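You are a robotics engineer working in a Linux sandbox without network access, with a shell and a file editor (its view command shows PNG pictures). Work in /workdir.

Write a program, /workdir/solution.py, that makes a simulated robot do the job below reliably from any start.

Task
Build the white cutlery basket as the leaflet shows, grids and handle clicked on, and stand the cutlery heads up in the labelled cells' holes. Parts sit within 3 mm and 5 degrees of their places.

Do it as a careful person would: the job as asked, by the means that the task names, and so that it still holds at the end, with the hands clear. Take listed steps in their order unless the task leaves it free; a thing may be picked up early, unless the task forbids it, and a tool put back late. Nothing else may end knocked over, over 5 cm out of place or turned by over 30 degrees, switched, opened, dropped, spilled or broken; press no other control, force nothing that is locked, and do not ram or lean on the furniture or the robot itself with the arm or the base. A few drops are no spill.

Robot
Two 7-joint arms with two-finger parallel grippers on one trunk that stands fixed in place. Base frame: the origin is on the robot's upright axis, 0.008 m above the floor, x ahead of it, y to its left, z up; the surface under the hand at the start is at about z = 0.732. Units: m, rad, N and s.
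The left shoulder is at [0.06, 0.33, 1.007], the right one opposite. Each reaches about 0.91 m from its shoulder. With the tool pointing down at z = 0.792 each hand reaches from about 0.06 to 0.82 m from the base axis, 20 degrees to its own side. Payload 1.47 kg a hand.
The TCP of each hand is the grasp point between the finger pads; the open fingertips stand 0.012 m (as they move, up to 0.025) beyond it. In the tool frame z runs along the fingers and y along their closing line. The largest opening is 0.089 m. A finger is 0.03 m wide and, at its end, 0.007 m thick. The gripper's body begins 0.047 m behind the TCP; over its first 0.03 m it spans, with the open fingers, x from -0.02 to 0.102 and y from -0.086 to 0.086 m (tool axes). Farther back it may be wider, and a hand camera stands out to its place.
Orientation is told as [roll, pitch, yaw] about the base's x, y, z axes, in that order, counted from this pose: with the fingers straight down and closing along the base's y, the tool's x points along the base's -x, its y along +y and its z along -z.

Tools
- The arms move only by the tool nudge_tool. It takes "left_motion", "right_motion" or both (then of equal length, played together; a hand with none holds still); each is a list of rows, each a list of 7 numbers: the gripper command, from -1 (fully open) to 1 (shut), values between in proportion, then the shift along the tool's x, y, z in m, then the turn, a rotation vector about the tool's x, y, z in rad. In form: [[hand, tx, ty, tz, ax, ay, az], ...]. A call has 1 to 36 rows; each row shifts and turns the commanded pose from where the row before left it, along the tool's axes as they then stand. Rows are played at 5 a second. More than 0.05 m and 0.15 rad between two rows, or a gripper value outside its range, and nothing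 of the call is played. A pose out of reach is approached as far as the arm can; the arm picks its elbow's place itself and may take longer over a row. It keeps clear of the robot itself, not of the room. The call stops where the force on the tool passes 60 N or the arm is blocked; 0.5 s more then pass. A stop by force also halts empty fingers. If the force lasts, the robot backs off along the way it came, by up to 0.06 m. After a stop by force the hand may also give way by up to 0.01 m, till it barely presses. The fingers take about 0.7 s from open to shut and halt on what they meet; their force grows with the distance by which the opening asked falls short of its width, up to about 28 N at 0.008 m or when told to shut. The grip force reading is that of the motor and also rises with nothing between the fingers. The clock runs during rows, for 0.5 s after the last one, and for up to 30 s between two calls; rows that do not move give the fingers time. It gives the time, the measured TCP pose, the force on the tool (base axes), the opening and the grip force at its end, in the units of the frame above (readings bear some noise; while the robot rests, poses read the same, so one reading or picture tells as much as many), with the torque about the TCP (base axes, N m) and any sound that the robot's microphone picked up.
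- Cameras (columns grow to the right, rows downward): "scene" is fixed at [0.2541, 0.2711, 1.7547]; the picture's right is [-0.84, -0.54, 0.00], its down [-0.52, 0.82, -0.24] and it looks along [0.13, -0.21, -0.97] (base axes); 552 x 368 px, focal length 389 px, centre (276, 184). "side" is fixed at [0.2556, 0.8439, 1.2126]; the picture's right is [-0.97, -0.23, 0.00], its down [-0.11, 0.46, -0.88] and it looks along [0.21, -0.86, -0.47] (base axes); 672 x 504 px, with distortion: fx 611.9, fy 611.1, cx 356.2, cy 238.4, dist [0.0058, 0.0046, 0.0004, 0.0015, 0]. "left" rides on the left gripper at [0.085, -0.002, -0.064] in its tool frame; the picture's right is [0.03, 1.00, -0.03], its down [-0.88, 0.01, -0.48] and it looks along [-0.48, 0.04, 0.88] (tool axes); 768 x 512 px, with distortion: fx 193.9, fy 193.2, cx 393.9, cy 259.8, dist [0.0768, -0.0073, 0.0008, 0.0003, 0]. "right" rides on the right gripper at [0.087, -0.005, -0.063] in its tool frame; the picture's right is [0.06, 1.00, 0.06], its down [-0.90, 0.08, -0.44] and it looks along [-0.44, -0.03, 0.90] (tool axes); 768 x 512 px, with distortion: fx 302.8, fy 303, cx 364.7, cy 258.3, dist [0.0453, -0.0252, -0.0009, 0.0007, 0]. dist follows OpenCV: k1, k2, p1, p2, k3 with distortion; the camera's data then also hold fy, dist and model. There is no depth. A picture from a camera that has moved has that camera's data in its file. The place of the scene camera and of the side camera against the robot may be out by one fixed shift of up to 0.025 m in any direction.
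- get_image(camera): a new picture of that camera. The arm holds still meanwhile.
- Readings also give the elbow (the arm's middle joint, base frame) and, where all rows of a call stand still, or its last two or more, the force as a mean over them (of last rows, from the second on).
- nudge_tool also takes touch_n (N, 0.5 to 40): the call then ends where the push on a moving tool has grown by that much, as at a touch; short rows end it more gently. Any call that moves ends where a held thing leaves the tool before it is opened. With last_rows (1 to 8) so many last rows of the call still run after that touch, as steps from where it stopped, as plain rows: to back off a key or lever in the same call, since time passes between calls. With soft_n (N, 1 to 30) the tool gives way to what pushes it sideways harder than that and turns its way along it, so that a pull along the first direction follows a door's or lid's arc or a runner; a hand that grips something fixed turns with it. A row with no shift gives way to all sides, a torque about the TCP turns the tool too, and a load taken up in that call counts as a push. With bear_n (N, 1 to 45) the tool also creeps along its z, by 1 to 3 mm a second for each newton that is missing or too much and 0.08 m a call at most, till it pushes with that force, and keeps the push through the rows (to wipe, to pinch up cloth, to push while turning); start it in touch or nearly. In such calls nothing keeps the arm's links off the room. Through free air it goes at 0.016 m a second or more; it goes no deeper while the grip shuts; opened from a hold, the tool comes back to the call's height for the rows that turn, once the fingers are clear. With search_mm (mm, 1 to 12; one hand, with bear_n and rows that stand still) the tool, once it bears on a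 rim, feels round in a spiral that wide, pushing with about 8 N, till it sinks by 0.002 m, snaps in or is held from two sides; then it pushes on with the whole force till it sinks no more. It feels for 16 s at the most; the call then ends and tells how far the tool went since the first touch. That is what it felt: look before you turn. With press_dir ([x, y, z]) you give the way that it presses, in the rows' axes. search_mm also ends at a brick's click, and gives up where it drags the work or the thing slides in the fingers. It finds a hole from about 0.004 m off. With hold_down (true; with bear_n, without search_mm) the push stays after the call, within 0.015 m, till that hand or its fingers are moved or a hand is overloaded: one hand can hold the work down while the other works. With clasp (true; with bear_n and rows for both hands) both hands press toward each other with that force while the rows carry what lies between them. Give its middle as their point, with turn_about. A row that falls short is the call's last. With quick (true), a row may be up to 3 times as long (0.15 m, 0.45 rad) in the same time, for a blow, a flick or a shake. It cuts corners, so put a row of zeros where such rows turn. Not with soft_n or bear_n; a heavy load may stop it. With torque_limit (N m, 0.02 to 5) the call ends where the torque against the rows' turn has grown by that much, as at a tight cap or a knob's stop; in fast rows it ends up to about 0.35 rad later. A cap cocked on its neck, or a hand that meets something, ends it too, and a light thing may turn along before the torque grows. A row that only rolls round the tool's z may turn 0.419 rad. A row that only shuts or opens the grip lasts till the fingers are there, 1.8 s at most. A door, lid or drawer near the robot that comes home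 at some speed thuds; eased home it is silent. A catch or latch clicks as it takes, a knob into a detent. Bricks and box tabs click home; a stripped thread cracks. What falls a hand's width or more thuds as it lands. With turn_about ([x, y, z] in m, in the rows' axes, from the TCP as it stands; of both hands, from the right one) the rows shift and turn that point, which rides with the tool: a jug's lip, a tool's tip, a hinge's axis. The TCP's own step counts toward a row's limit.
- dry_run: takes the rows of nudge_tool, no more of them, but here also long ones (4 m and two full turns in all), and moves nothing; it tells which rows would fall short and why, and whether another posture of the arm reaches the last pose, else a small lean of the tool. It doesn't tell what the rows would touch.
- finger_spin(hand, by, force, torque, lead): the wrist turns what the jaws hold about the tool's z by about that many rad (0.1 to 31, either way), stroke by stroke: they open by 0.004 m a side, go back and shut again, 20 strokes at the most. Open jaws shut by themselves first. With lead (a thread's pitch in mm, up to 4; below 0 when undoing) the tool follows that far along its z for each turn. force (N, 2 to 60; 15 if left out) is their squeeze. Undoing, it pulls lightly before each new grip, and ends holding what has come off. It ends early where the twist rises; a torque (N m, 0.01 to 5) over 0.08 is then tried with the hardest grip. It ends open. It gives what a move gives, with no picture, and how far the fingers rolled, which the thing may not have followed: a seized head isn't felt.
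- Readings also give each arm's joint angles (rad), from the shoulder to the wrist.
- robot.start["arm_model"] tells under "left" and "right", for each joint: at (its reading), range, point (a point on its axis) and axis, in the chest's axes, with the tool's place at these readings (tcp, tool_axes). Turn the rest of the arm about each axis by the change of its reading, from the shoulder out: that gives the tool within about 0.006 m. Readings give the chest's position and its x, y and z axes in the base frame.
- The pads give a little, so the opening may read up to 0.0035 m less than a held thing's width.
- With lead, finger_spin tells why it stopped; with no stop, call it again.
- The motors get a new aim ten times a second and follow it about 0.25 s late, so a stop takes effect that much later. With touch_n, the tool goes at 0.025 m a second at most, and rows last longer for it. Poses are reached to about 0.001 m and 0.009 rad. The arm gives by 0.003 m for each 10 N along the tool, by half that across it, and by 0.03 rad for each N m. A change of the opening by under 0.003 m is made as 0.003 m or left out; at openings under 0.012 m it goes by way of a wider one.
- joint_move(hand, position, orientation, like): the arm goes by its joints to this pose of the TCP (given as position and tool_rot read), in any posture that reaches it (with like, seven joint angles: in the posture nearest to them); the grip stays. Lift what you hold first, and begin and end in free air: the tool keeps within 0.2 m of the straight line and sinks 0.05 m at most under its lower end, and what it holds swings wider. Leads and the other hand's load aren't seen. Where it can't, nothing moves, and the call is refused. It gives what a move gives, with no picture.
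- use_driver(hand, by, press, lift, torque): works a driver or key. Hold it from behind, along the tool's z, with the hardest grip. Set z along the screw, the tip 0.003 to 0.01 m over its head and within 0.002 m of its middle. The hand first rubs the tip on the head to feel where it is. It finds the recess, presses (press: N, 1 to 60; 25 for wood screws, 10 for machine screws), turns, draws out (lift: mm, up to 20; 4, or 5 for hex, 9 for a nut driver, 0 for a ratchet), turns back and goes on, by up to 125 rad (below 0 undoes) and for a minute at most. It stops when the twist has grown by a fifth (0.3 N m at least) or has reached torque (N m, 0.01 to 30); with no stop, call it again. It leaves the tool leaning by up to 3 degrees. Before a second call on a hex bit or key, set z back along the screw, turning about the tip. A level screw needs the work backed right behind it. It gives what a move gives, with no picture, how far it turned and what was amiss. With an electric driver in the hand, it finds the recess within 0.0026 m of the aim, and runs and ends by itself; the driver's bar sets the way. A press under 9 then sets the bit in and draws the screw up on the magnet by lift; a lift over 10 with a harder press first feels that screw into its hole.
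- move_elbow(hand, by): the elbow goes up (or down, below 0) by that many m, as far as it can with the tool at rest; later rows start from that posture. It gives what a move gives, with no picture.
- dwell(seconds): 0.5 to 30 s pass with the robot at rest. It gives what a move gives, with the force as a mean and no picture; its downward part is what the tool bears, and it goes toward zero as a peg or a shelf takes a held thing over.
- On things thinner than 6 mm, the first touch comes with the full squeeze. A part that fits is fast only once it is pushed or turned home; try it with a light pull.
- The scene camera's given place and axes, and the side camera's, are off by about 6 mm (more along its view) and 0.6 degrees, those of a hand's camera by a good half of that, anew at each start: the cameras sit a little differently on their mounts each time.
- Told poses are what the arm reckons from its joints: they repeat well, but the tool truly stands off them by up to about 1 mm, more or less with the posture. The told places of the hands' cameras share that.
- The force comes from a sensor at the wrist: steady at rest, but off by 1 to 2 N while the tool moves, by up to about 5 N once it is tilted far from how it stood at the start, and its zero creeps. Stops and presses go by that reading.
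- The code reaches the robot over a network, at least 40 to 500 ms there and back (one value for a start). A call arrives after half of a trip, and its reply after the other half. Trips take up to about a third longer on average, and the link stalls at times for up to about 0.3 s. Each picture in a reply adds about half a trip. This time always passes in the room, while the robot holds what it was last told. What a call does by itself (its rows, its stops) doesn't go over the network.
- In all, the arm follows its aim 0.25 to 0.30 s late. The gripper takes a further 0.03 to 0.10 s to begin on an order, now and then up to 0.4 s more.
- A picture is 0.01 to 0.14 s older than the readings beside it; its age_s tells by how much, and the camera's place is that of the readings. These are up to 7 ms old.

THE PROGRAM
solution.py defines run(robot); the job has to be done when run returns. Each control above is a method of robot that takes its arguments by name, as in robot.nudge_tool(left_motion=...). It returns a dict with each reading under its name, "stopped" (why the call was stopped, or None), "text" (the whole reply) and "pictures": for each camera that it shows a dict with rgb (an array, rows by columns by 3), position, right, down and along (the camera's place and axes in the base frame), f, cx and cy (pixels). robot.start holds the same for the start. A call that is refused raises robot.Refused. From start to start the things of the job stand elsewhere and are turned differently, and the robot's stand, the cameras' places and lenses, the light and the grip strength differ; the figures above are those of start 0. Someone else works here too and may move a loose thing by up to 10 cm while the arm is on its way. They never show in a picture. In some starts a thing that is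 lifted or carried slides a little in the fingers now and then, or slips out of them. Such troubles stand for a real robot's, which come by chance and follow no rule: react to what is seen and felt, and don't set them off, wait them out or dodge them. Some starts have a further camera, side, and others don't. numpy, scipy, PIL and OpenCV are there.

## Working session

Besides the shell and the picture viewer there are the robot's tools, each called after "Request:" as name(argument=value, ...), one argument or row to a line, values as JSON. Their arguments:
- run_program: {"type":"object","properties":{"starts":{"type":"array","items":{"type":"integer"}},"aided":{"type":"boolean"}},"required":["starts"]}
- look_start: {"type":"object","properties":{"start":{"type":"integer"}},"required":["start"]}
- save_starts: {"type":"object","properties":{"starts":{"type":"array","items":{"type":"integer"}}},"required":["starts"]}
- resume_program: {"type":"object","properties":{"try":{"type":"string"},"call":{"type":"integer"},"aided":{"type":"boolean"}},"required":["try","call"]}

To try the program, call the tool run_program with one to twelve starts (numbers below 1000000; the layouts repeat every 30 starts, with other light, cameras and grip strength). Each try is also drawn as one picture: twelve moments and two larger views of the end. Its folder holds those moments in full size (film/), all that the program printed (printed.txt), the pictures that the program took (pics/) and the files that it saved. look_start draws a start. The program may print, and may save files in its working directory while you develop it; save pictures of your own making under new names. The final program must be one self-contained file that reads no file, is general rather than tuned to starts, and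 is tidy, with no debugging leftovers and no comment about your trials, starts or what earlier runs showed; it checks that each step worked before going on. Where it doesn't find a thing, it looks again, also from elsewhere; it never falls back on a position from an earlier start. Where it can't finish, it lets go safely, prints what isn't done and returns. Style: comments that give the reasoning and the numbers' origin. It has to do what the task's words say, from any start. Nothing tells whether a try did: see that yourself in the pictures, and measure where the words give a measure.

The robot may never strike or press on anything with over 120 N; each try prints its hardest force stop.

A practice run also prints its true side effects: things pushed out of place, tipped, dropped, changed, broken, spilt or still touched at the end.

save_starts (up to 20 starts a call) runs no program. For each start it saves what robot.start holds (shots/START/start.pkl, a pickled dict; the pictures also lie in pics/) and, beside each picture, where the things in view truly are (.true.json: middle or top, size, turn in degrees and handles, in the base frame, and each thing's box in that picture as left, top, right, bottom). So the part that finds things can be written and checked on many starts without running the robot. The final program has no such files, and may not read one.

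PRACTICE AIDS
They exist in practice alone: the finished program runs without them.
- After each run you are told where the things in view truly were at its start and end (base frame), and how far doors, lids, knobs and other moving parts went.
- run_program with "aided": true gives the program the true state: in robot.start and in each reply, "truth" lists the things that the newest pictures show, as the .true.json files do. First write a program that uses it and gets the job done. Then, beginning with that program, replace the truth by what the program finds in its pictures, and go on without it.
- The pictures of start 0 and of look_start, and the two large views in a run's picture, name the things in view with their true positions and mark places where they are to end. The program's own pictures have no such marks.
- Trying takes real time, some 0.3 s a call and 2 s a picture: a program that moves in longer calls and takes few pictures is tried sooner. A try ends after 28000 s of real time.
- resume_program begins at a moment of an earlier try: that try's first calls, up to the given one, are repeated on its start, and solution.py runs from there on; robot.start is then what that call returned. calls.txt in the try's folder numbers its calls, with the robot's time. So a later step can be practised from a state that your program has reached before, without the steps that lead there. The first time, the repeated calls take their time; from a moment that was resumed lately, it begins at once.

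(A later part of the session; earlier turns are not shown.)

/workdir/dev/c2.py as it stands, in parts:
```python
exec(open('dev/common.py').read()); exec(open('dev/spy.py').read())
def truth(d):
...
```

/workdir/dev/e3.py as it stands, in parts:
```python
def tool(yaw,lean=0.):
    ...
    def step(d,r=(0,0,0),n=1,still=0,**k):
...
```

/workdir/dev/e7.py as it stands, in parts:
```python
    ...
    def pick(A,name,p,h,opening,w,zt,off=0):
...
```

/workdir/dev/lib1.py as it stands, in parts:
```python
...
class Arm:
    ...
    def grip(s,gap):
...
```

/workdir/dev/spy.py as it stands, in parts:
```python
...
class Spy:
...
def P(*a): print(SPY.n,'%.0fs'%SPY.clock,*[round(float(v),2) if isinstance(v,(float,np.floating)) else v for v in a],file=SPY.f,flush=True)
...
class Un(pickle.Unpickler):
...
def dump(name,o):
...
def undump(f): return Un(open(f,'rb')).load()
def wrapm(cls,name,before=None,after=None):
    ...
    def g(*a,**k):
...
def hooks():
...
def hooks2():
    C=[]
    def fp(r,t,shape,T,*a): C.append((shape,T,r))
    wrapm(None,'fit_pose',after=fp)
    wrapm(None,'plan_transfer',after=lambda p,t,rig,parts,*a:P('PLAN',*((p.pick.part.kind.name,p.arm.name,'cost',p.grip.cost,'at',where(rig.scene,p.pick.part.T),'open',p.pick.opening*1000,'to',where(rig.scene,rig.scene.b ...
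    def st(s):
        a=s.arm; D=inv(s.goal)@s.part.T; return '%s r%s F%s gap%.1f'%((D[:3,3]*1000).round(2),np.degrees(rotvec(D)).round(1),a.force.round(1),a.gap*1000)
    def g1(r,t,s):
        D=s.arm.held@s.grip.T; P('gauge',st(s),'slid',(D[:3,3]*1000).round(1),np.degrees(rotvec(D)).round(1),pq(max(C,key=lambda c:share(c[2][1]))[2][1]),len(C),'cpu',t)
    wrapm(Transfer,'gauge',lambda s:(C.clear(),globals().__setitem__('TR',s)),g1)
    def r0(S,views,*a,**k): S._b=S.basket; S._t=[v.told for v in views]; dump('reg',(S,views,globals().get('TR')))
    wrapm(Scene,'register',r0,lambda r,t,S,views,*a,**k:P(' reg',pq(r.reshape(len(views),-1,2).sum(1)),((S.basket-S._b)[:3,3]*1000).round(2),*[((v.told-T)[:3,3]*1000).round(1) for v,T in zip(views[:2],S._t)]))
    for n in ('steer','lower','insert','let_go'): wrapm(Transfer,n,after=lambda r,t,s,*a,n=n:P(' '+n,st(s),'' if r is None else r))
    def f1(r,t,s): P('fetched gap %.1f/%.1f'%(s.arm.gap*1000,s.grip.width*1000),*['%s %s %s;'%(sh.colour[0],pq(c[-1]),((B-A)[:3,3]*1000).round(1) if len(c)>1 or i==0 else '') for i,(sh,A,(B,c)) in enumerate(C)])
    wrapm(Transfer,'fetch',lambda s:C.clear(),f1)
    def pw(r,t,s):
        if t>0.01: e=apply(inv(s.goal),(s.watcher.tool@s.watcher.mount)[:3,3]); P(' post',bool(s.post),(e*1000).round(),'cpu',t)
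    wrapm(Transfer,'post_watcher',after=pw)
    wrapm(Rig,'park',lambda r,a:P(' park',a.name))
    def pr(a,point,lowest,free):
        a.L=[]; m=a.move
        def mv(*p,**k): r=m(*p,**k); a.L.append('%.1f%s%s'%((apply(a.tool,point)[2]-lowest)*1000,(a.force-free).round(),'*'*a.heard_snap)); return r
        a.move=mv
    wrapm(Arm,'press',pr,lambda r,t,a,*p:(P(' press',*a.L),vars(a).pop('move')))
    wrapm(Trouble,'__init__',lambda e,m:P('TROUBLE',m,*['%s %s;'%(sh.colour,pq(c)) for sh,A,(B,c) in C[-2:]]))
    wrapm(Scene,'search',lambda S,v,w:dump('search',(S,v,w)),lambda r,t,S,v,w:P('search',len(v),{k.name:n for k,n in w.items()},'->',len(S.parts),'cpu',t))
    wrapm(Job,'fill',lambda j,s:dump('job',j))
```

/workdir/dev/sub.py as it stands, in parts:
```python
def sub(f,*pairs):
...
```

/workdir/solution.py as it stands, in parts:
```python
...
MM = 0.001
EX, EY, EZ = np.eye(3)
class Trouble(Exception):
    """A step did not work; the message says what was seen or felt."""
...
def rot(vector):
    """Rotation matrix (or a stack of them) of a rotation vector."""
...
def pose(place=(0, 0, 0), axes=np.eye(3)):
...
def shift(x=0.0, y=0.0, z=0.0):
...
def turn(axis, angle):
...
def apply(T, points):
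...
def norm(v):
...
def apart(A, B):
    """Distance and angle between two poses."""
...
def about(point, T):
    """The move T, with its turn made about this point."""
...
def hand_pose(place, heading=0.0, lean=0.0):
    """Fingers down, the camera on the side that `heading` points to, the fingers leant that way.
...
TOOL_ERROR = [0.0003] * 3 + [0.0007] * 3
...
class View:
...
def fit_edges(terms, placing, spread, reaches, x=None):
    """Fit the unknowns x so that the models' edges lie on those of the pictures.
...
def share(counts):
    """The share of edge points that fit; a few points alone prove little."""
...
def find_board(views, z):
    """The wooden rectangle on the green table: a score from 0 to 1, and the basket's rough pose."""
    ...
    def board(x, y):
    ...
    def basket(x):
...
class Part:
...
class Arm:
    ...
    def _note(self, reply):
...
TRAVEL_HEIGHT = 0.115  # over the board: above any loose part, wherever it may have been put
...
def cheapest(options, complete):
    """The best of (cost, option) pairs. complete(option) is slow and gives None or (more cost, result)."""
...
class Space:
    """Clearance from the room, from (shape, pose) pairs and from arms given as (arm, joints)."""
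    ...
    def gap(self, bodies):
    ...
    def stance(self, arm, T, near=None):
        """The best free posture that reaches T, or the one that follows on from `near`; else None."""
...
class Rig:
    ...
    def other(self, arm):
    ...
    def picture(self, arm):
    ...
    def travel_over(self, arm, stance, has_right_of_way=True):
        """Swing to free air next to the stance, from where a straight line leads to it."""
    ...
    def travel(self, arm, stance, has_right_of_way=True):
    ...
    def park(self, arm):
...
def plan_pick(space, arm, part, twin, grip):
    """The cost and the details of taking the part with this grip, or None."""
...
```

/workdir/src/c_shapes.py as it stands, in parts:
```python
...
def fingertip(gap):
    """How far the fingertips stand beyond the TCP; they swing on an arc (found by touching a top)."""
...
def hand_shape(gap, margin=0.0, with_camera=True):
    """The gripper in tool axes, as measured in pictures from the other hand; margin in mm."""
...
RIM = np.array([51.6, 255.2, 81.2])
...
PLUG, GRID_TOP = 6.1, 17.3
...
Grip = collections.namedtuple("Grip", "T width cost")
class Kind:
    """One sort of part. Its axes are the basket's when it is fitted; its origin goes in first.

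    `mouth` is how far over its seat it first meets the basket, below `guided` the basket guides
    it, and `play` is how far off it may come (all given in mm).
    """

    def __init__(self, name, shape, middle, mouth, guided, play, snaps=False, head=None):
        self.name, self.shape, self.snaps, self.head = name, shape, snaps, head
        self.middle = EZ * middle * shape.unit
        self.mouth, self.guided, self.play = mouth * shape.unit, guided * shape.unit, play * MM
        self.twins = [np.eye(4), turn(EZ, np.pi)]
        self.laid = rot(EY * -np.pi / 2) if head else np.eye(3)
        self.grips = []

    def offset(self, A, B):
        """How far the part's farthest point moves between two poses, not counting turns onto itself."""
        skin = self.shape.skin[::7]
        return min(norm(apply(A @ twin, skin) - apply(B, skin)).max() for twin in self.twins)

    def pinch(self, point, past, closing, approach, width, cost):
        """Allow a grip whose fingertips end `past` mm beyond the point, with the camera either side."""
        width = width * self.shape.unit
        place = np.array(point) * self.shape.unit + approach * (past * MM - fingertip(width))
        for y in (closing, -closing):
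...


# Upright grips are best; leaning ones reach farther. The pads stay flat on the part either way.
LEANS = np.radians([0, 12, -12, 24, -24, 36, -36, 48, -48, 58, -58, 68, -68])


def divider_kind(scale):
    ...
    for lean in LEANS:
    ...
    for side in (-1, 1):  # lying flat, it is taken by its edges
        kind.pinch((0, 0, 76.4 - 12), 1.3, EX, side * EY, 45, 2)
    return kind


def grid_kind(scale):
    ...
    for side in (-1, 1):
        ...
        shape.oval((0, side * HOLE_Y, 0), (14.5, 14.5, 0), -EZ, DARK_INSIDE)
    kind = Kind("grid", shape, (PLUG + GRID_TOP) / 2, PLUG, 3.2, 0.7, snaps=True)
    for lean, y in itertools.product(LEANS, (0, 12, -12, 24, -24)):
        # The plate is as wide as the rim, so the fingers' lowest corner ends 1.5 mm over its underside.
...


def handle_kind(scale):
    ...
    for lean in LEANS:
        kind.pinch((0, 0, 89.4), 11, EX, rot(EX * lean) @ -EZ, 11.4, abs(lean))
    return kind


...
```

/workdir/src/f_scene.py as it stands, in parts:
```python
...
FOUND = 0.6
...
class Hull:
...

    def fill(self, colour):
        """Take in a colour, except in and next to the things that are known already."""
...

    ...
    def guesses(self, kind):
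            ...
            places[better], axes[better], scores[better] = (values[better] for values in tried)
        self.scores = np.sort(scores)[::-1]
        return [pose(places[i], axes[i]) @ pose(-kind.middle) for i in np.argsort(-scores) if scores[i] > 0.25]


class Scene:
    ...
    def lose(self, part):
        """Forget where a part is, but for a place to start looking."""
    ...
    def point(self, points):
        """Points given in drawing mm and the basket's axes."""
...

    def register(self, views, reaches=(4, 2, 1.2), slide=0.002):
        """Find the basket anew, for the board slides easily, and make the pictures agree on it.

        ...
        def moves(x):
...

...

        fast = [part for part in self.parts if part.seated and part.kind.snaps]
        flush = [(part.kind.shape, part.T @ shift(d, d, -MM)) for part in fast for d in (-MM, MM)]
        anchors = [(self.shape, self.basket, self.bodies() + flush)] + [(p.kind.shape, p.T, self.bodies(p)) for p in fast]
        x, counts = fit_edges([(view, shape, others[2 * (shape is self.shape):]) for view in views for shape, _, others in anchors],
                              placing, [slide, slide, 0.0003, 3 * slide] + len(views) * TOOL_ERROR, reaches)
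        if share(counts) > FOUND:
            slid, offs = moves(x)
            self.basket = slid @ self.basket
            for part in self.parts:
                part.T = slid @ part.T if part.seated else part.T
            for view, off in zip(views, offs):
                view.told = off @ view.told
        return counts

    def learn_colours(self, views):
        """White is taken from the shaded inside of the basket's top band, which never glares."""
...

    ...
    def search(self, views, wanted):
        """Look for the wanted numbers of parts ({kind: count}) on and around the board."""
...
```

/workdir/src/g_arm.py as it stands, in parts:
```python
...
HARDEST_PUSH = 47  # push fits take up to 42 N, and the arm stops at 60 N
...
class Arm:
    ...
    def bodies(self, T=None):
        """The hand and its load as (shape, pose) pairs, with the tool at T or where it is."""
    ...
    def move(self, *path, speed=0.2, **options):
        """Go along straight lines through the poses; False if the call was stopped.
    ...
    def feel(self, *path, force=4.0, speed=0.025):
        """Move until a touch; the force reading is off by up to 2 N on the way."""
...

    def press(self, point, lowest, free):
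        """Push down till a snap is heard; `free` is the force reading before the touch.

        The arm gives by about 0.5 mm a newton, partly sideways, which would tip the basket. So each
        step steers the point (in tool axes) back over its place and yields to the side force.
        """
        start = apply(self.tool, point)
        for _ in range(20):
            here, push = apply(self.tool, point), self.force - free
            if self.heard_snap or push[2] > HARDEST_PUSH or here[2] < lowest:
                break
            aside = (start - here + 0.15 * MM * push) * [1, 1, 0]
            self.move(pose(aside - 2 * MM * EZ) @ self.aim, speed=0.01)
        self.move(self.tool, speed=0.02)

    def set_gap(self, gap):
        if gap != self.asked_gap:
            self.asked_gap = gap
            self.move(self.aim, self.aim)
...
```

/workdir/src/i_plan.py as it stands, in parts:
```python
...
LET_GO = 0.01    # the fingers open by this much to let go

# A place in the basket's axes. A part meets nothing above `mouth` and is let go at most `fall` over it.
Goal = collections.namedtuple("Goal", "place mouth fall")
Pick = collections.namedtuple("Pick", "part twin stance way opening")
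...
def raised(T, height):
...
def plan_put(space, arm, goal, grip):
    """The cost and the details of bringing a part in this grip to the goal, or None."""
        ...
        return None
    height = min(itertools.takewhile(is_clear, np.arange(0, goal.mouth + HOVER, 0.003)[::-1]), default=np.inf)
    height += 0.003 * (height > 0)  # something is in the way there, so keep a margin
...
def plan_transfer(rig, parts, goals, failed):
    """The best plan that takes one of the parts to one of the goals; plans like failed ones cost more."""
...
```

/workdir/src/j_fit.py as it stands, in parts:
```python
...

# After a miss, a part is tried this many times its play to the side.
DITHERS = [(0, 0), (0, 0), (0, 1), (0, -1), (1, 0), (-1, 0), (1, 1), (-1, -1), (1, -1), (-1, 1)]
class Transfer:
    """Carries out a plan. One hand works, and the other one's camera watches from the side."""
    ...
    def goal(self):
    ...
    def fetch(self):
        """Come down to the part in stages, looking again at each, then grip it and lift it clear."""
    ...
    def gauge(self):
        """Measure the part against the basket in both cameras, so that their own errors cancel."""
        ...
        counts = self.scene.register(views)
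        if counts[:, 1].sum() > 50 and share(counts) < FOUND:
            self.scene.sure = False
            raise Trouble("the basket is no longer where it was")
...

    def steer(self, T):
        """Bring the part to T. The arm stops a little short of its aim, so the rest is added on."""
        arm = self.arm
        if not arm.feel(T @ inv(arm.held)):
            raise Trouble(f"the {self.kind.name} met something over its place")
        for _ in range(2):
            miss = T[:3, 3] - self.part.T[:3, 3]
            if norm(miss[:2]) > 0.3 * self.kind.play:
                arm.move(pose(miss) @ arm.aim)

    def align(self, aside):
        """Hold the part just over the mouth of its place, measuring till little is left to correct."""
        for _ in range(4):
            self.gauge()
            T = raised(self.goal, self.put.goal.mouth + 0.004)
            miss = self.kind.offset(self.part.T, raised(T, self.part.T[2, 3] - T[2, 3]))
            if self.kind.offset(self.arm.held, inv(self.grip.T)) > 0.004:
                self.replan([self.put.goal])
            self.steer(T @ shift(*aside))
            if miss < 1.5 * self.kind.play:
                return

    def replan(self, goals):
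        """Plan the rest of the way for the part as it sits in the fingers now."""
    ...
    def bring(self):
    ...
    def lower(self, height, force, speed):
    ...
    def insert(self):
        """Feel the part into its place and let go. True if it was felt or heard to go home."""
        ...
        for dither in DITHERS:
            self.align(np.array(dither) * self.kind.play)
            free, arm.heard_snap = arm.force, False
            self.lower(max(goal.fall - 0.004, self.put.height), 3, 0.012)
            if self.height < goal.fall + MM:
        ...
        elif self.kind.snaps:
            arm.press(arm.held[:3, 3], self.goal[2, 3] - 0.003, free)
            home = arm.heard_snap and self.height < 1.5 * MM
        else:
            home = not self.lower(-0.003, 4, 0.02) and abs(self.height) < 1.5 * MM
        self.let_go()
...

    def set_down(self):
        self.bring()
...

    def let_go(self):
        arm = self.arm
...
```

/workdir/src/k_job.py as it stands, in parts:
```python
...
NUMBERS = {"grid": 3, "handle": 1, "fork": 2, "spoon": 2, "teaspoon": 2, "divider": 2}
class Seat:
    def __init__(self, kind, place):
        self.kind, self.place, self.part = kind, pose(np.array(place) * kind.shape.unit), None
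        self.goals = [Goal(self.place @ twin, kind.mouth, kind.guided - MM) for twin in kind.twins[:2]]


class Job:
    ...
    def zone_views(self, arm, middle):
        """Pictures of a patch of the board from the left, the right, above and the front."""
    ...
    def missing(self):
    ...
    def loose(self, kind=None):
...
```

```bash
cd /workdir && grep -n " press" runs/014_start12/trace.txt | cut -c1-600 | tail -n 2 && PYTHONPATH=dev python - <<'EOF'
from sub import sub
sub('src/f_scene.py','        self.scores = np.sort(scores)[::-1]\n','',
('        fast = [part for part','    def learn_colours'),'''        fast = [part for part in self.parts if part.seated and part.kind.snaps]
        covers = [body for part in self.parts for body in part.bodies()]
        covers += [(part.kind.shape, part.T @ shift(d, d, -MM)) for part in fast for d in (-MM, MM)]  # flush with the rim
        anchors = [(self.shape, self.basket, covers)] + [(part.kind.shape, part.T, self.bodies(part)) for part in fast]
        x, counts = fit_edges([(view, shape, others) for view in views for shape, _, others in anchors],
                              placing, [slide, slide, 0.0003, 3 * slide] + len(views) * TOOL_ERROR, reaches)
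        if share(counts) > FOUND:
            slid, offs = moves(x)
            self.move_basket(slid @ self.basket)
            for view, off in zip(views, offs):
                view.told = off @ view.told
        return counts

''',
'    def register(self','''    def move_basket(self, T):
        for part in self.parts:
            if part.seated:
                part.T = T @ inv(self.basket) @ part.T
        self.basket = T

    def register(self''')
sub('src/c_shapes.py','''    it, and `play` is how far off it may come (all given in mm).
''','''    it, and `play` is how far off it may come (all given in mm). `entry` are poses, counted from
    its seat, that it passes on the way in.
''','''        self.grips = []
''','''        self.grips, self.pushes, self.entry = [], [], []
''','''

# Upright grips are best''','''
    def allow_push(self, top, on_corner):
        """Allow shut fingers to push on the top, with their ends' middle or their lowest corner."""
        for lean in LEANS[:7]:
            T = hand_pose(EZ * top * self.shape.unit, 0, lean)
            self.pushes.append(Grip(T @ shift(0.015 * np.sign(lean) * on_corner, 0, -fingertip(0)), 0, abs(lean)))


# Upright grips are best''',
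'''        kind.pinch((0, 0, 76.4 - 12), 1.3, EX, side * EY, 45, 2)
''','''        kind.pinch((0, 0, 76.4 - 12), 1.3, EX, side * EY, 45, 2)
    kind.allow_push(76.4, on_corner=True)
''',
'''    kind = Kind("grid", shape, (PLUG + GRID_TOP) / 2, PLUG, 3.2, 0.7, snaps=True)
''','''    kind = Kind("grid", shape, (PLUG + GRID_TOP) / 2, GRID_TOP - PLUG, 3.2, 1.1, snaps=True)
    # The plug has 0.3 mm of room a side, less than the arm can keep to. So one corner dips in 2 mm
    # clear of the walls and slides up to them, and only then is the grid levelled.
    dipped = about(np.array([-22.5, 39, 0]) * shape.unit, turn((-0.06, -0.1, 0), 1))
    kind.entry = [pose(np.array(place) * MM) @ dipped for place in ((2, -2, 13), (2, -2, 3), (-1.3, 0, 3))]
    kind.entry += [pose(np.array(place) * MM) for place in ((-1.3, 0.3, 3), (0, 0, 3))]
    kind.allow_push(GRID_TOP, on_corner=True)
''',
'''        kind.pinch((0, 0, 89.4), 11, EX, rot(EX * lean) @ -EZ, 11.4, abs(lean))
''','''        kind.pinch((0, 0, 89.4), 11, EX, rot(EX * lean) @ -EZ, 11.4, abs(lean))
    kind.allow_push(98.4, on_corner=False)
''')
sub('src/g_arm.py',('    def press(','    def set_gap'),'''    def press(self, point, lowest, free):
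        """Push down till a snap is heard, and return how low the point (in tool axes) got.

        `free` is the force reading before the touch. At long reach the arm gives by up to 1 mm a
        newton, partly sideways, which would tip the basket. So each step steers the point back over
        its place and yields to the side force.
        """
        start = apply(self.tool, point)
        for _ in range(25):
            here, push = apply(self.tool, point), self.force - free
            if self.heard_snap or push[2] > HARDEST_PUSH or here[2] < lowest:
                break
            aside = (start - here + 0.15 * MM * push) * [1, 1, 0]
            self.move(pose(aside - 3 * MM * EZ) @ self.aim, speed=0.015)
        self.move(self.tool, speed=0.03)
        return here[2]

''')
sub('src/i_plan.py','''# A place in the basket's axes. A part meets nothing above `mouth` and is let go at most `fall` over it.
Goal = collections.namedtuple("Goal", "place mouth fall")''','''# A place and the poses that lead into it, in the basket's axes. A part meets nothing above `mouth`
# and is let go at most `fall` over the place.
Goal = collections.namedtuple("Goal", "place entry mouth fall")''',
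'''    height = min(itertools.takewhile''','''    for step in (space.scene.basket @ step @ grip.T for step in goal.entry):
        if space.gap([(hand_shape(grip.width), step)]) < 0 or not space.stance(arm, step, hover.joints):
            return None
    height = min(itertools.takewhile''')
open('src/i_plan.py','a').write('''

def plan_push(rig, part, goal):
    """The best (arm, push, hover stance) to push the part home at this goal, or None."""
    def complete(option):
        put = plan_put(space, option[0], goal, option[1])
        return put and (put[0], (*option, put[1].stance))

    space = Space(rig.scene, rig.scene.bodies(part))
    return cheapest(((push.cost, (arm, push)) for arm in rig.arms for push in part.kind.pushes), complete)


def lay_bys(scene, part):
    """Goals on the board's front half with room for the part and the fingers, handiest first."""
    kind, others = part.kind, np.vstack([apply(T, shape.skin) for shape, T in scene.bodies()])
    goals = []
    for y, yaw in itertools.product(sorted(range(-80, 321, 40), key=abs), np.pi / 2 * np.array([0, 2, 1, 3])):
        T = pose(np.array([-125, y, 0]) * scene.unit, rot(EZ * yaw) @ kind.laid) @ pose(-kind.middle)
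        T = raised(T, -apply(T, kind.shape.skin)[:, 2].min())
        if all(shape.distance(apply(inv(at), others)).min() > 0.02 for shape, at in part.bodies(scene.basket @ T)):
            goals.append(Goal(T, [], 0.01, 0.007))
    return goals[:12]
''')
sub('src/j_fit.py',
'''        if counts[:, 1].sum() > 50 and share(counts) < FOUND:
''','''        if counts[:, 1].sum() > 50 and share(counts) < FOUND > share(self.scene.register(views, *WIDE_SEARCH)):
''',
('    def steer(','    def replan'),'''    def steer(self, T):
        """Bring the part to T. If the arm ends farther from its aim than it should, the rest is added on."""
        arm = self.arm
        for _ in range(2):
            if not arm.feel(T @ inv(arm.held)):
                raise Trouble(f"the {self.kind.name} met something over its place")
            if apart(arm.aim, arm.tool)[0] < 1.3 * MM:
                return
            arm.aim = arm.tool

    def align(self, aside):
        """Hold the part just over the mouth of its place, measuring till little is left to correct."""
        for _ in range(4):
            self.gauge()
            T = raised(self.goal, self.put.goal.mouth + 0.004)
            miss = self.kind.offset(self.part.T, raised(T, self.part.T[2, 3] - T[2, 3]))
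            if self.kind.offset(self.arm.held, inv(self.grip.T)) > 0.006:
                self.replan([self.put.goal])
            self.steer(aside @ T)
            if miss < 1.5 * self.kind.play:
                return

''',
'''            self.align(np.array(dither) * self.kind.play)
            free, arm.heard_snap = arm.force, False
''','''            aside = shift(*np.array(dither) * self.kind.play)
            self.align(aside)
            free, arm.heard_snap = arm.force, False
            if goal.entry:
                arm.feel(*(aside @ self.scene.basket @ T @ inv(arm.held) for T in goal.entry), force=7, speed=0.02)
''',
'''            arm.press(arm.held[:3, 3], self.goal[2, 3] - 0.003, free)
            home = arm.heard_snap and self.height < 1.5 * MM
''','''            self.lower(0, 3, 0.02)
            depth = arm.press(arm.held[:3, 3], self.goal[2, 3] - 0.003, free)
            home = arm.heard_snap and depth < self.goal[2, 3] + SEATED
''','abs(self.height) < 1.5 * MM','abs(self.height) < SEATED',
('    def set_down','    def let_go'),'''    def deliver(self):
        """Insert the part, starting afresh after a mishap as long as it is still in the hand."""
        for _ in range(2):
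            try:
                return self.insert()
            except Trouble:
                if not self.arm.part or not self.scene.sure:
                    raise
                self.arm.feel(raised(self.arm.tool, 0.02), force=10)
        return self.insert()

    def set_down(self):
        self.bring()
        self.lower(-0.02, 2.5, 0.008)
        self.let_go()

    def give_back(self):
        """Free the hand after a mishap: a part that it still holds is laid on the board."""
        arm = self.arm
        if arm.part:
            with contextlib.suppress(Trouble):
                self.replan(lay_bys(self.scene, self.part))
                self.set_down()
        if arm.part:
            with contextlib.suppress(Trouble):
                arm.feel(raised(arm.aim, -0.015 - self.rig.height(arm, arm.aim)), force=3, speed=0.012)
                self.let_go()
        self.scene.lose(self.part)
        arm.set_gap(max(arm.asked_gap, arm.gap + LET_GO * (arm.asked_gap == 0)))
        if self.rig.height(arm, arm.tool) < TRAVEL_HEIGHT:
            arm.feel(pose(-0.02 * arm.tool[:3, 2]) @ arm.tool, force=10)

''',
'''# After a miss''','''SEATED = 0.002  # a part counts as home within this height of its seat; the task allows 3 mm
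WIDE_SEARCH = (20, 10, 5, 2.5, 1.5), 0.02  # reaches and expected slide for a basket that has been moved
# After a miss''')
sub('src/k_job.py',
'''        self.goals = [Goal(self.place @ twin, kind.mouth, kind.guided - MM) for twin in kind.twins[:2]]
''','''        self.goals = [Goal(self.place @ twin, [self.place @ step @ twin for step in kind.entry], kind.mouth, kind.guided - MM)
                      for twin in kind.twins[:2]]

    def guides(self, part, basket):
        """Whether the part is in this seat, though perhaps not all the way."""
        height = part.middle[2] - apply(basket @ self.place, self.kind.middle)[2]
        return height < self.kind.guided and self.kind.offset(part.T, raised(basket @ self.place, height)) < 0.004
''',
('    def fill(',None),'''    def find_basket(self):
        """Find the basket anew, near its last place or by the board."""
        scene = self.scene
        views = [view for arm in self.rig.arms for view in self.zone_views(arm, scene.point([0, 0, RIM[2]]))]
        for guess in (scene.basket, find_board(views, scene.basket[2, 3])[1]):
            last = scene.basket
            scene.move_basket(guess)
            scene.sure = share(scene.register(views, *WIDE_SEARCH)) > FOUND
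            if scene.sure:
                return
            scene.move_basket(last)
        raise Trouble("the basket was not found again")

    def find_parts(self, kind):
        """Look for lost parts where they were last, then all over till there is one of this kind."""
        scene = self.scene
        zones = list(scene.point([(-50, 260, 20), (-50, -260, 20), (-130, 0, 20), (60, 90, 20), (60, -90, 20)]))
        while self.missing() and (scene.lost or zones and not self.loose(kind)):
            middle = (scene.lost or zones).pop(0)
            views = self.zone_views(self.rig.left if middle[1] > 0 else self.rig.right, middle)
            if len(views) > 1:
                scene.search(views, self.missing())
        scene.lost.clear()
        if not self.loose(kind):
            raise Trouble(f"no {kind.name} was found")

    def plan_detour(self, parts, failed):
        """A plan that lays one of the parts where it is easier to take, or moves what hems it in."""
        def distance(other):
            return min(norm(other.middle - part.middle) for part in parts)

        for part in sorted(self.loose(), key=distance):
            plan = distance(part) < 0.12 and plan_transfer(self.rig, [part], lay_bys(self.scene, part), failed)
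            if plan:
                return plan
        for part in parts:
            self.scene.lose(part)
        raise Trouble(f"there is no way to take the {parts[0].kind.name}")

    def carry(self, seat, failed):
        """Put a part into the seat; returns it and whether it was felt to go home."""
        for _ in range(4):
            parts = self.loose(seat.kind)
            direct = plan_transfer(self.rig, parts, seat.goals, failed)
            plan = direct or self.plan_detour(parts, failed)
            transfer = Transfer(self.rig, plan)
            try:
                transfer.fetch()
                if direct:
                    return transfer.part, transfer.deliver()
                transfer.set_down()
            except Trouble:
                failed.append(plan)
                transfer.give_back()
                raise
        raise Trouble(f"no {seat.kind.name} can be taken to its place")

    def push_home(self, seat, part):
        """Push on the part with shut fingers; True if it is then felt at its seat's height."""
        place = self.scene.basket @ seat.place
        height = max(0.0, part.middle[2] - apply(place, seat.kind.middle)[2])
        plan = plan_push(self.rig, part, Goal(seat.place, [], height, 0))
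        if not plan:
            raise Trouble(f"there is no way to push on the {seat.kind.name}")
        arm, push, hover = plan
        self.rig.travel(arm, hover)
        arm.set_gap(0)
        free, arm.heard_snap, point = arm.force, False, inv(push.T) @ pose(2 * seat.kind.middle)
        touched = not arm.feel(raised(place @ push.T, -0.004), speed=0.012)
        lowest, depth = (place @ push.T @ point)[2, 3], (arm.tool @ point)[2, 3]
        if touched and (seat.kind.snaps or depth > lowest + SEATED):
            depth = arm.press(point[:3, 3], lowest - 0.003 if seat.kind.snaps else lowest + MM, free)
        arm.move(hover.T, speed=0.05)
        return touched and depth < lowest + SEATED

    def is_seen_seated(self, part):
        """Whether the cameras show the part where it belongs; if unsure, they look again from elsewhere."""
        return True

    def fill(self, seat, failed):
        scene, kind = self.scene, seat.kind
        if not scene.sure:
            self.find_basket()
        self.find_parts(kind)
        there = [part for part in self.loose(kind) if seat.guides(part, scene.basket)]
        part, home = (there[0], False) if there else self.carry(seat, failed)
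        if not home and kind.pushes:
            home = self.push_home(seat, part)
        part.T = scene.basket @ seat.place
        if not (home or kind.head) or not self.is_seen_seated(part):
            scene.lose(part)
            raise Trouble(f"the {kind.name} is not in its place")
        seat.part, part.seated = part, True

    def do(self):
        persist(self.survey, 3)
        for seat in self.seats:
            persist(functools.partial(self.fill, seat, []), 8)

    def clear_hands(self):
        for arm in sorted(self.rig.arms, key=lambda arm: -arm.tool[2, 3]):
            with contextlib.suppress(Trouble):
                self.rig.park(arm)


def persist(step, attempts):
    for _ in range(attempts - 1):
        try:
            return step()
        except Trouble as trouble:
            print(f"Trying again: {trouble}.")
    return step()


def run(robot):
    job = Job(robot)
    try:
        job.do()
        print("The basket is built and the cutlery stands in it.")
    except (Trouble, robot.Refused) as trouble:
        left = [seat.kind.name for seat in job.seats if not seat.part] if job.seats else NUMBERS
        print(f"Stopped: {trouble}. Not fitted: {', '.join(left)}.")
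    job.clear_hands()
''')
sub('dev/spy.py',"lambda j,s:dump('job',j))","""lambda j,*s:dump('job',j))
    wrapm(Job,'push_home',after=lambda r,t,j,s,p:P('push_home',s.kind.name,r))
    def insp(j,part):
        V=[j.rig.picture(a) for a in j.rig.arms]; dump('insp',(j.scene,V,part,SPY.truths[-2:]))
    wrapm(Job,'is_seen_seated',insp)""")
open('dev/e10.py','w').write('''_run=run
def run(robot):
    global SPY
    SPY=Spy(robot); hooks(); hooks2()
    try: _run(SPY)
    finally: dump('truth',SPY.truths); P('end',time.process_time())
''')
EOF
cat src/*.py dev/spy.py dev/e10.py > solution.py; python -c "import solution"
```

```text
107:302 435s  press 4.4[-1.  0.  3.] 4.3[-0. -0.  6.] 4.3[-1.  1.  7.] 4.2[-2.  0. 10.] 4.0[-2.  0. 11.] 3.8[-0. -1. 12.] 3.2[ 0. -1. 14.]* 3.3[-2.  3.  2.]*
118:339 491s  press 16.2[-0.  0.  0.] 14.6[-1. -1.  1.] 12.4[-1. -2.  1.] 10.8[-1. -3.  1.] 8.1[-0. -1.  0.] 5.9[-0. -1.  0.] 5.7[-0. -0.  3.] 5.7[-0. -0.  4.] 5.6[-1. -0.  6.] 5.6[-1.  0.  9.] 5.5[-0. -1. 11.] 5.4[-1.  0. 13.] 4.8[-1. -0. 15.] 4.3[ 2. -2. 15.]* 4.4[ 0. -2.  1.]*
```

Request:
run_program(
  starts=[12,9,0],
  aided=true,
)

```text
start 12: the program ran to its end; ended at 840 s after 517 calls; force stops 0; side effects: none; picture: runs/019_start12/film.png
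truly, at the start (base frame, m): grey divider middle [0.583, 0.19, 0.778], turned -86.0 degrees; grey divider middle [0.571, 0.145, 0.778], turned -86.0 degrees; blue fork middle [0.595, -0.182, 0.758], turned -86.0 degrees; blue fork middle [0.602, -0.287, 0.758], turned -86.0 degrees; red spoon middle [0.603, -0.323, 0.758], turned -86.0 degrees; red spoon middle [0.596, -0.217, 0.758], turned -86.0 degrees; yellow teaspoon middle [0.584, -0.253, 0.758], turned -86.0 degrees; yellow teaspoon middle [0.591, -0.359, 0.758], turned -86.0 degrees; teal grid middle [0.462, 0.025, 0.75], turned -99.0 degrees; teal grid middle [0.452, 0.297, 0.75], turned -52.0 degrees; teal grid middle [0.584, 0.333, 0.75], turned 124.0 degrees; teal handle middle [0.674, 0.223, 0.789], turned 151.0 degrees
truly, at the end (base frame, m): grey divider middle [0.632, 0.024, 0.782], turned -86.0 degrees; grey divider middle [0.637, -0.057, 0.782], turned 94.0 degrees; blue fork middle [0.627, 0.085, 0.834], turned -108.0 degrees; blue fork middle [0.631, 0.045, 0.834], turned -83.0 degrees; red spoon middle [0.633, 0.003, 0.832], turned -91.0 degrees; red spoon middle [0.636, -0.036, 0.832], turned -89.0 degrees; yellow teaspoon middle [0.639, -0.079, 0.818], turned -87.0 degrees; yellow teaspoon middle [0.641, -0.117, 0.818], turned -86.0 degrees; teal grid middle [0.639, -0.099, 0.823], turned 93.0 degrees; teal grid middle [0.634, -0.017, 0.823], turned -86.0 degrees; teal grid middle [0.629, 0.065, 0.823], turned 93.0 degrees; teal handle middle [0.666, -0.015, 0.834], turned 94.0 degrees
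Trying again: no free way for the right hand.
The basket is built and the cutlery stands in it.

start 9: the program ran to its end; ended at 900 s after 532 calls; force stops 0; side effects: none; picture: runs/019_start9/film.png
truly, at the start (base frame, m): grey divider middle [0.648, 0.264, 0.794], turned -64.0 degrees; grey divider middle [0.663, 0.242, 0.794], turned -79.0 degrees; blue fork middle [0.718, -0.106, 0.772], turned -79.0 degrees; blue fork middle [0.74, -0.217, 0.772], turned -79.0 degrees; red spoon middle [0.745, -0.254, 0.772], turned -79.0 degrees; red spoon middle [0.724, -0.144, 0.772], turned -79.0 degrees; yellow teaspoon middle [0.716, -0.184, 0.772], turned -79.0 degrees; yellow teaspoon middle [0.73, -0.296, 0.772], turned -79.0 degrees; teal grid middle [0.509, 0.426, 0.762], turned 167.0 degrees; teal grid middle [0.557, 0.081, 0.763], turned 107.0 degrees; teal grid middle [0.662, 0.437, 0.763], turned 152.0 degrees; teal handle middle [0.74, 0.378, 0.805], turned -120.0 degrees
truly, at the end (base frame, m): grey divider middle [0.746, 0.03, 0.798], turned -79.0 degrees; grey divider middle [0.728, 0.117, 0.798], turned 101.0 degrees; blue fork middle [0.718, -0.107, 0.772], turned -79.0 degrees; blue fork middle [0.74, -0.217, 0.772], turned -79.0 degrees; red spoon middle [0.745, -0.254, 0.772], turned -79.0 degrees; red spoon middle [0.724, -0.144, 0.772], turned -79.0 degrees; yellow teaspoon middle [0.716, -0.184, 0.772], turned -79.0 degrees; yellow teaspoon middle [0.73, -0.296, 0.772], turned -79.0 degrees; teal grid middle [0.754, -0.012, 0.841], turned -79.0 degrees; teal grid middle [0.737, 0.074, 0.841], turned 101.0 degrees; teal grid middle [0.72, 0.16, 0.841], turned 101.0 degrees; teal handle middle [0.655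, 0.061, 0.759], turned 96.0 degrees
Trying again: the hand met something on its way to the divider.
Trying again: no free way for the left hand.
Trying again: the handle is no longer where it was.
Trying again: there is no way to take the handle.
Trying again: there is no way to take the handle.
Trying again: there is no way to take the handle.
Trying again: there is no way to take the handle.
Trying again: there is no way to take the handle.
Stopped: there is no way to take the handle. Not fitted: handle, fork, fork, spoon, spoon, teaspoon, teaspoon.

start 0: the program ran to its end; ended at 699 s after 409 calls; force stops 0; side effects: none; picture: runs/019_start0/film.png
truly, at the start (base frame, m): grey divider middle [0.427, 0.234, 0.781], turned -92.0 degrees; grey divider middle [0.425, 0.191, 0.781], turned -92.0 degrees; blue fork middle [0.399, -0.142, 0.76], turned -92.0 degrees; blue fork middle [0.395, -0.249, 0.76], turned -92.0 degrees; red spoon middle [0.391, -0.285, 0.76], turned -92.0 degrees; red spoon middle [0.396, -0.178, 0.76], turned -92.0 degrees; yellow teaspoon middle [0.38, -0.213, 0.76], turned -92.0 degrees; yellow teaspoon middle [0.375, -0.32, 0.76], turned -92.0 degrees; teal grid middle [0.298, 0.371, 0.752], turned 136.0 degrees; teal grid middle [0.334, 0.148, 0.752], turned 74.0 degrees; teal grid middle [0.467, 0.33, 0.752], turned 8.0 degrees; teal handle middle [0.543, 0.259, 0.792], turned 50.0 degrees; white cutlery basket middle [0.463, 0.02, 0.783], turned -92.0 degrees; cutlery basket board middle [0.418, 0.021, 0.748], turned -92.0 degrees; basket leaflet middle [0.744, 0.058, 0.865], turned -105.0 degrees
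truly, at the end (base frame, m): grey divider middle [0.458, 0.061, 0.785], turned -92.0 degrees; grey divider middle [0.454, -0.022, 0.785], turned 88.0 degrees; blue fork middle [0.462, 0.122, 0.838], turned -96.0 degrees; blue fork middle [0.459, 0.084, 0.838], turned -88.0 degrees; red spoon middle [0.456, -0.001, 0.836], turned -98.0 degrees; red spoon middle [0.458, 0.041, 0.836], turned -91.0 degrees; yellow teaspoon middle [0.454, -0.044, 0.821], turned -92.0 degrees; yellow teaspoon middle [0.452, -0.083, 0.821], turned -118.0 degrees; teal grid middle [0.452, -0.063, 0.826], turned -93.0 degrees; teal grid middle [0.46, 0.103, 0.826], turned 88.0 degrees; teal grid middle [0.456, 0.02, 0.826], turned 88.0 degrees; teal handle middle [0.488, 0.018, 0.838], turned 88.0 degrees; white cutlery basket middle [0.463, 0.019, 0.783], turned -92.0 degrees; cutlery basket board middle [0.418, 0.021, 0.748], turned -92.0 degrees
The basket is built and the cutlery stands in it.
```

```bash
cd /workdir && cat > dev/t25.py <<'EOF'
exec(open('dev/c2.py').read())
for d in sys.argv[1:]:
    T=undump(glob.glob(d+'/st/*truth.pkl')[0]); last={}
    for n,ts in T:
        for t in ts:
            if any(w in t['name'] for w in('fork','spoon')) and t['centre'][2]>0.8:
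                k=(t['name'],round(t['centre'][1]/0.01)); k=next((q for q in last if q[0]==k[0] and abs(q[1]-k[1])<=1),k)
                if t['centre'][2]<0.845: last.setdefault(k,[]).append((n,t))
    for k,L in last.items():
        print(k,[(n,t['turn_deg'] if 'turn_deg' in t else t.get('turn')) for i,(n,t) in enumerate(L) if i==0 or str(t.get('turn_deg',t.get('turn')))!=str(L[i-1][1].get('turn_deg',L[i-1][1].get('turn')))],L[-1][1]['size'])
print(L[-1][1])
EOF
python dev/t25.py runs/019_start12 runs/019_start0; ls runs/019_start0/st | grep insp | tr '\n' ' '; ls runs/019_start0/im | tail -n 4; ls runs/019_start12/im | tail -n 4; cat dev/mont.py | head -20
```

```text
('blue fork', 8) [(282, None)] [0.021, 0.011, 0.179]
('blue fork', 4) [(309, None)] [0.021, 0.011, 0.179]
('red spoon', 0) [(337, None)] [0.033, 0.011, 0.175]
('red spoon', -4) [(368, None)] [0.033, 0.011, 0.175]
('yellow teaspoon', -8) [(396, None)] [0.023, 0.011, 0.146]
('yellow teaspoon', -36) [(463, None)] [0.023, 0.011, 0.146]
('yellow teaspoon', -12) [(509, None)] [0.023, 0.011, 0.146]
('blue fork', 12) [(265, None)] [0.022, 0.011, 0.181]
('blue fork', 8) [(292, None)] [0.022, 0.011, 0.181]
('red spoon', 4) [(319, None)] [0.034, 0.011, 0.177]
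('red spoon', 0) [(346, None)] [0.034, 0.011, 0.177]
('yellow teaspoon', -4) [(374, None)] [0.023, 0.011, 0.148]
('yellow teaspoon', -8) [(401, None)] [0.023, 0.011, 0.148]
{'name': 'yellow teaspoon', 'centre': [0.452, -0.083, 0.821], 'size': [0.023, 0.011, 0.148], 'yaw': -118.0, 'tilt': 7, 'foot_top_z': [0.747, 0.896]}
087_insp.pkl 114_insp.pkl 145_insp.pkl 178_insp.pkl 211_insp.pkl 241_insp.pkl 268_insp.pkl 295_insp.pkl 322_insp.pkl 349_insp.pkl 377_insp.pkl 404_insp.pkl 395_left.png
396_right.png
403_left.png
404_right.png
503_left.png
504_right.png
511_left.png
512_right.png
import sys
from PIL import Image, ImageDraw
# mont.py out cols scale [crop=x0,y0,x1,y1] files...
out,cols,sc=sys.argv[1],int(sys.argv[2]),float(sys.argv[3]); fs=sys.argv[4:]
crop=None
if fs[0].startswith('crop='): crop=tuple(map(int,fs[0][5:].split(','))); fs=fs[1:]
ims=[]
for f in fs:
    im=Image.open(f).convert('RGB')
    if crop: im=im.crop(crop)
    im=im.resize((int(im.width*sc),int(im.height*sc)),Image.LANCZOS)
    p=f.split('/'); ImageDraw.Draw(im).text((3,3),(p[1] if len(p)>2 else '')+' '+p[-1],fill=(255,0,255)); ims.append(im)
w=max(i.width for i in ims); h=max(i.height for i in ims)
M=Image.new('RGB',(w*cols,h*((len(ims)+cols-1)//cols)))
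for i,im in enumerate(ims): M.paste(im,(w*(i%cols),h*(i//cols)))
M.save(out)
```

```bash
cd /workdir && cat > dev/t25.py <<'EOF'
exec(open('dev/c2.py').read())
for d in sys.argv[1:]:
    T=undump(glob.glob(d+'/st/*truth.pkl')[0]); last={}
    for n,ts in T:
        for t in ts:
            if any(w in t['name'] for w in('fork','spoon')) and t['centre'][2]>0.8:
                k=(t['name'],round(t['centre'][1]/0.01)); k=next((q for q in last if q[0]==k[0] and abs(q[1]-k[1])<=1),k)
                last.setdefault(k,[]).append((n,(t['yaw'],t.get('tilt'),t['foot_top_z'][0])))
    for k,L in last.items():
        print(k,[(n,*t) for i,(n,t) in enumerate(L) if i==0 or t!=L[i-1][1]])
EOF
python dev/t25.py runs/019_start12 runs/019_start0; python dev/mont.py v/a.png 2 1.2 crop=130,30,640,400 runs/019_start0/im/40[34]* runs/019_start12/im/51[12]*
```

```text
('blue fork', -18) [(269, -86.0, 90, 0.901)]
('blue fork', 8) [(270, -88.0, 2, 0.896), (272, -88.0, 2, 0.845), (275, -88.0, 1, 0.835), (279, -88.0, 0, 0.816), (280, -88.0, 0, 0.784), (281, -88.0, 0, 0.785), (282, -108.0, 0, 0.745)]
('blue fork', -29) [(299, -86.0, 90, 0.862)]
('blue fork', 4) [(300, -89.0, 1, 0.898), (301, -89.0, 1, 0.899), (302, -89.0, 1, 0.847), (305, -89.0, 0, 0.837), (306, -89.0, 0, 0.816), (307, -89.0, 0, 0.785), (309, -82.0, 0, 0.745), (467, -83.0, 0, 0.745)]
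('red spoon', -32) [(327, -86.0, 90, 0.9)]
('red spoon', -1) [(328, -84.0, 2, 0.887), (329, -84.0, 2, 0.888), (330, -84.0, 2, 0.845), (333, -84.0, 1, 0.836), (334, -84.0, 1, 0.815), (335, -84.0, 1, 0.785), (337, -91.0, 0, 0.745)]
('red spoon', -22) [(355, -86.0, 90, 0.9)]
('red spoon', -4) [(356, -85.0, 2, 0.897), (358, -85.0, 2, 0.846), (361, -85.0, 0, 0.838), (364, -85.0, 0, 0.836), (365, -85.0, 0, 0.815), (366, -85.0, 0, 0.784), (368, -89.0, 0, 0.745)]
('yellow teaspoon', -25) [(386, -86.0, 90, 0.9)]
('yellow teaspoon', -8) [(387, -85.0, 2, 0.897), (389, -85.0, 2, 0.846), (392, -85.0, 0, 0.836), (393, -85.0, 0, 0.814), (394, -85.0, 0, 0.785), (396, -89.0, 1, 0.745), (397, -87.0, 8, 0.745)]
('yellow teaspoon', -36) [(413, -86.0, 90, 0.902), (421, -86.0, 90, 0.922), (423, -86.0, 90, 0.892), (427, -86.0, 90, 0.932), (429, -86.0, 90, 0.931), (431, -86.0, 90, 0.922), (433, -86.0, 90, 0.892), (435, -86.0, 90, 0.932), (438, -86.0, 90, 0.952), (442, -86.0, 90, 0.992), (446, -86.0, 90, 0.982), (448, -86.0, 90, 0.952), (450, -86.0, 90, 0.972), (454, -86.0, 90, 1.012), (458, -86.0, 90, 1.002), (460, -86.0, 90, 0.972), (462, -86.0, 90, 0.886), (463, -86.0, 90, 0.8), (496, -85.0, 88, 0.856)]
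('yellow teaspoon', -12) [(497, -86.0, 1, 0.896), (499, -86.0, 1, 0.845), (502, -86.0, 2, 0.831), (505, -86.0, 1, 0.84), (506, -86.0, 1, 0.818), (507, -86.0, 1, 0.785), (509, -90.0, 3, 0.747), (510, -86.0, 9, 0.744)]
('blue fork', -15) [(255, -92.0, 90, 0.892)]
('blue fork', 12) [(256, -89.0, 2, 0.899), (257, -89.0, 2, 0.9), (258, -89.0, 2, 0.849), (261, -90.0, 0, 0.838), (262, -90.0, 0, 0.818), (263, -90.0, 0, 0.786), (265, -96.0, 0, 0.747)]
('blue fork', -25) [(282, -92.0, 90, 0.905)]
('blue fork', 8) [(283, -95.0, 1, 0.87), (285, -95.0, 1, 0.85), (288, -95.0, 0, 0.839), (289, -95.0, 0, 0.819), (290, -95.0, 0, 0.787), (292, -88.0, 0, 0.747)]
('red spoon', -18) [(309, -92.0, 90, 0.903)]
('red spoon', 4) [(310, -94.0, 1, 0.904), (312, -94.0, 1, 0.849), (315, -93.0, 0, 0.837), (316, -93.0, 0, 0.817), (317, -93.0, 0, 0.794), (319, -90.0, 0, 0.747), (375, -91.0, 0, 0.747)]
('red spoon', -28) [(336, -92.0, 90, 0.903)]
('red spoon', 0) [(337, -90.0, 2, 0.904), (339, -90.0, 2, 0.849), (342, -90.0, 0, 0.837), (343, -90.0, 0, 0.817), (344, -90.0, 0, 0.794), (346, -98.0, 0, 0.747)]
('yellow teaspoon', -21) [(364, -92.0, 90, 0.903)]
('yellow teaspoon', -6) [(365, -91.0, 1, 0.905), (366, -91.0, 1, 0.904)]
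('yellow teaspoon', -4) [(367, -91.0, 1, 0.849), (370, -91.0, 0, 0.837), (371, -91.0, 0, 0.817), (372, -91.0, 0, 0.794), (373, -91.0, 0, 0.795), (374, -94.0, 2, 0.755), (375, -92.0, 8, 0.747)]
('yellow teaspoon', -32) [(391, -92.0, 90, 0.865)]
('yellow teaspoon', -8) [(392, -91.0, 1, 0.944), (394, -92.0, 1, 0.849), (397, -92.0, 0, 0.838), (398, -92.0, 0, 0.816), (399, -92.0, 0, 0.794), (401, -111.0, 1, 0.755), (402, -118.0, 7, 0.747)]
```

View /workdir/v/a.png

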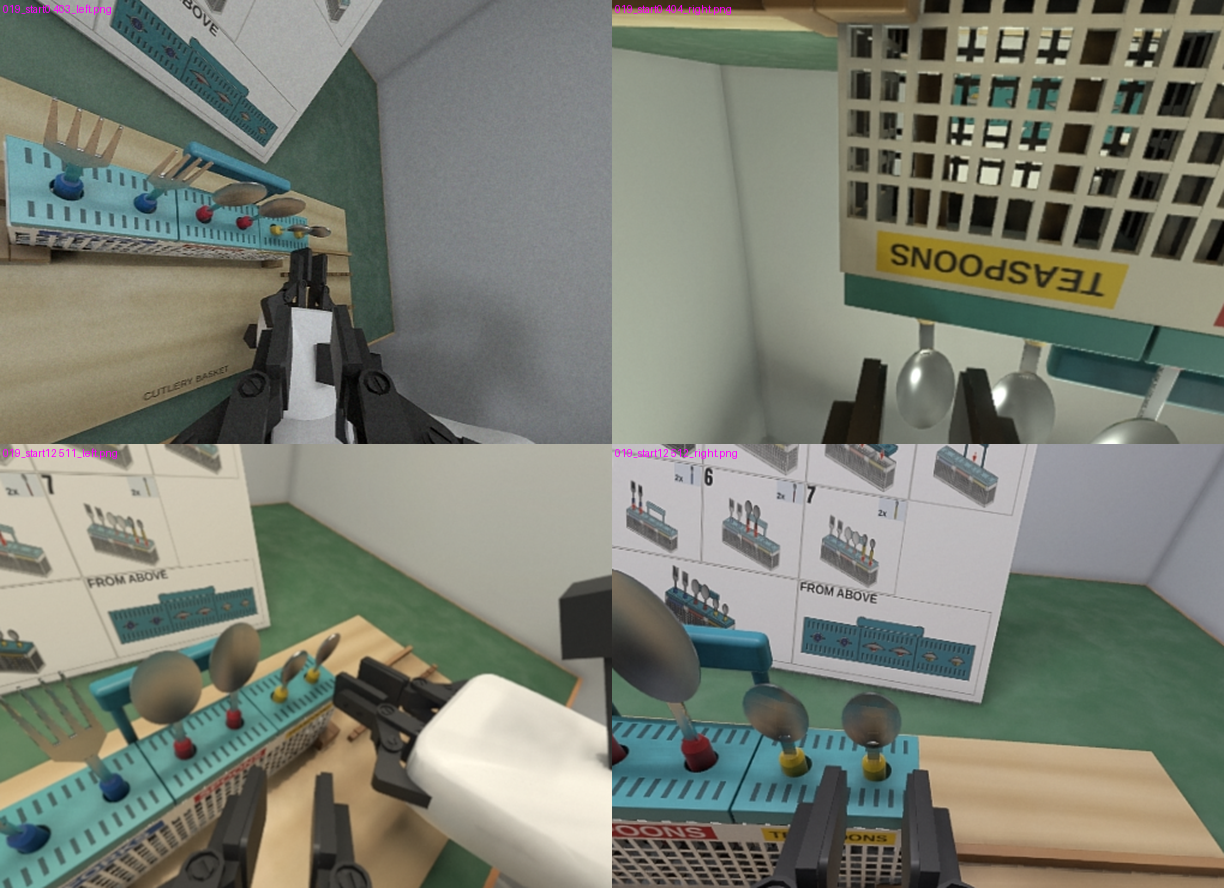

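```bash
cd /workdir && ls runs/019_start12/st | tail -n 8 | tr '\n' ' '; cat > dev/e11.py <<'EOF'
def run(robot):
    global SPY
    import glob
    SPY=Spy(robot); hooks()
    job=undump(sorted(glob.glob('/workdir/runs/019_start12/st/*job.pkl'))[-1]); S=job.scene; rig=job.rig
    r=SPY.dwell(seconds=0.5)
    for a in rig.arms: a.part=None; a._note(r); a.aim=a.tool; a.asked_gap=a.gap
    S.parts=[p for p in S.parts if p.seated]; seat=job.seats[-1]; seat.part=Part(seat.kind,S.basket@seat.place); seat.part.seated=True; S.parts.append(seat.part)
    def tr(p):
        t=min(SPY.truth,key=lambda t:norm(np.array(t['centre'])[:2]-p.T[:2,3])+('oon' not in t['name'] and 'fork' not in t['name'])); return (t['yaw'],t.get('tilt'),(np.array(t['centre'])[:2]-p.T[:2,3]).round(3)*1000)
    for rep,arm in enumerate(rig.arms):
      for seat in job.seats[6:]:
        p=seat.part; k=p.kind; z=k.head.boxes[1][0][2]
        k.grips=[]
        for lean in ((0,) if rep==0 else (0.2,)): k.pinch((0,0,z/S.unit),8,EX,rot(EX*lean)@-EZ,4,0)
        sp=Space(S,S.bodies(p)); (c,pick),g=min(((x,g) for g in k.grips for x in [plan_pick(sp,arm,p,np.eye(4),g)] if x),key=lambda q:q[0][0])
        rig.travel_over(arm,pick.stance); arm.set_gap(max(pick.opening,0.022)); arm.feel(pick.stance.T); rig.picture(arm); L=[tr(p)]
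        ok=arm.feel(p.T@g.T); L.append(tr(p)); arm.set_gap(0); gap=arm.gap; F=arm.force; L.append(tr(p)); rig.picture(arm); arm.set_gap(0.02); L.append(tr(p)); arm.feel(pick.stance.T); L.append(tr(p)); rig.picture(arm)
        P(k.name,arm.name,pick.opening*1000,ok,gap*1000,F,*['%s/%s%s'%x for x in L])
      rig.park(arm)
EOF
cat src/*.py dev/spy.py dev/e11.py > solution.py
```

```text
399_insp.pkl 399_job.pkl 469_job.pkl 483_search.pkl 501_reg.pkl 504_reg.pkl 512_insp.pkl 517_truth.pkl 
```

Request:
resume_program(
  try="019_start12",
  call=517,
  aided=true,
)

```text
refused: call: 1 to 493 in that try
```

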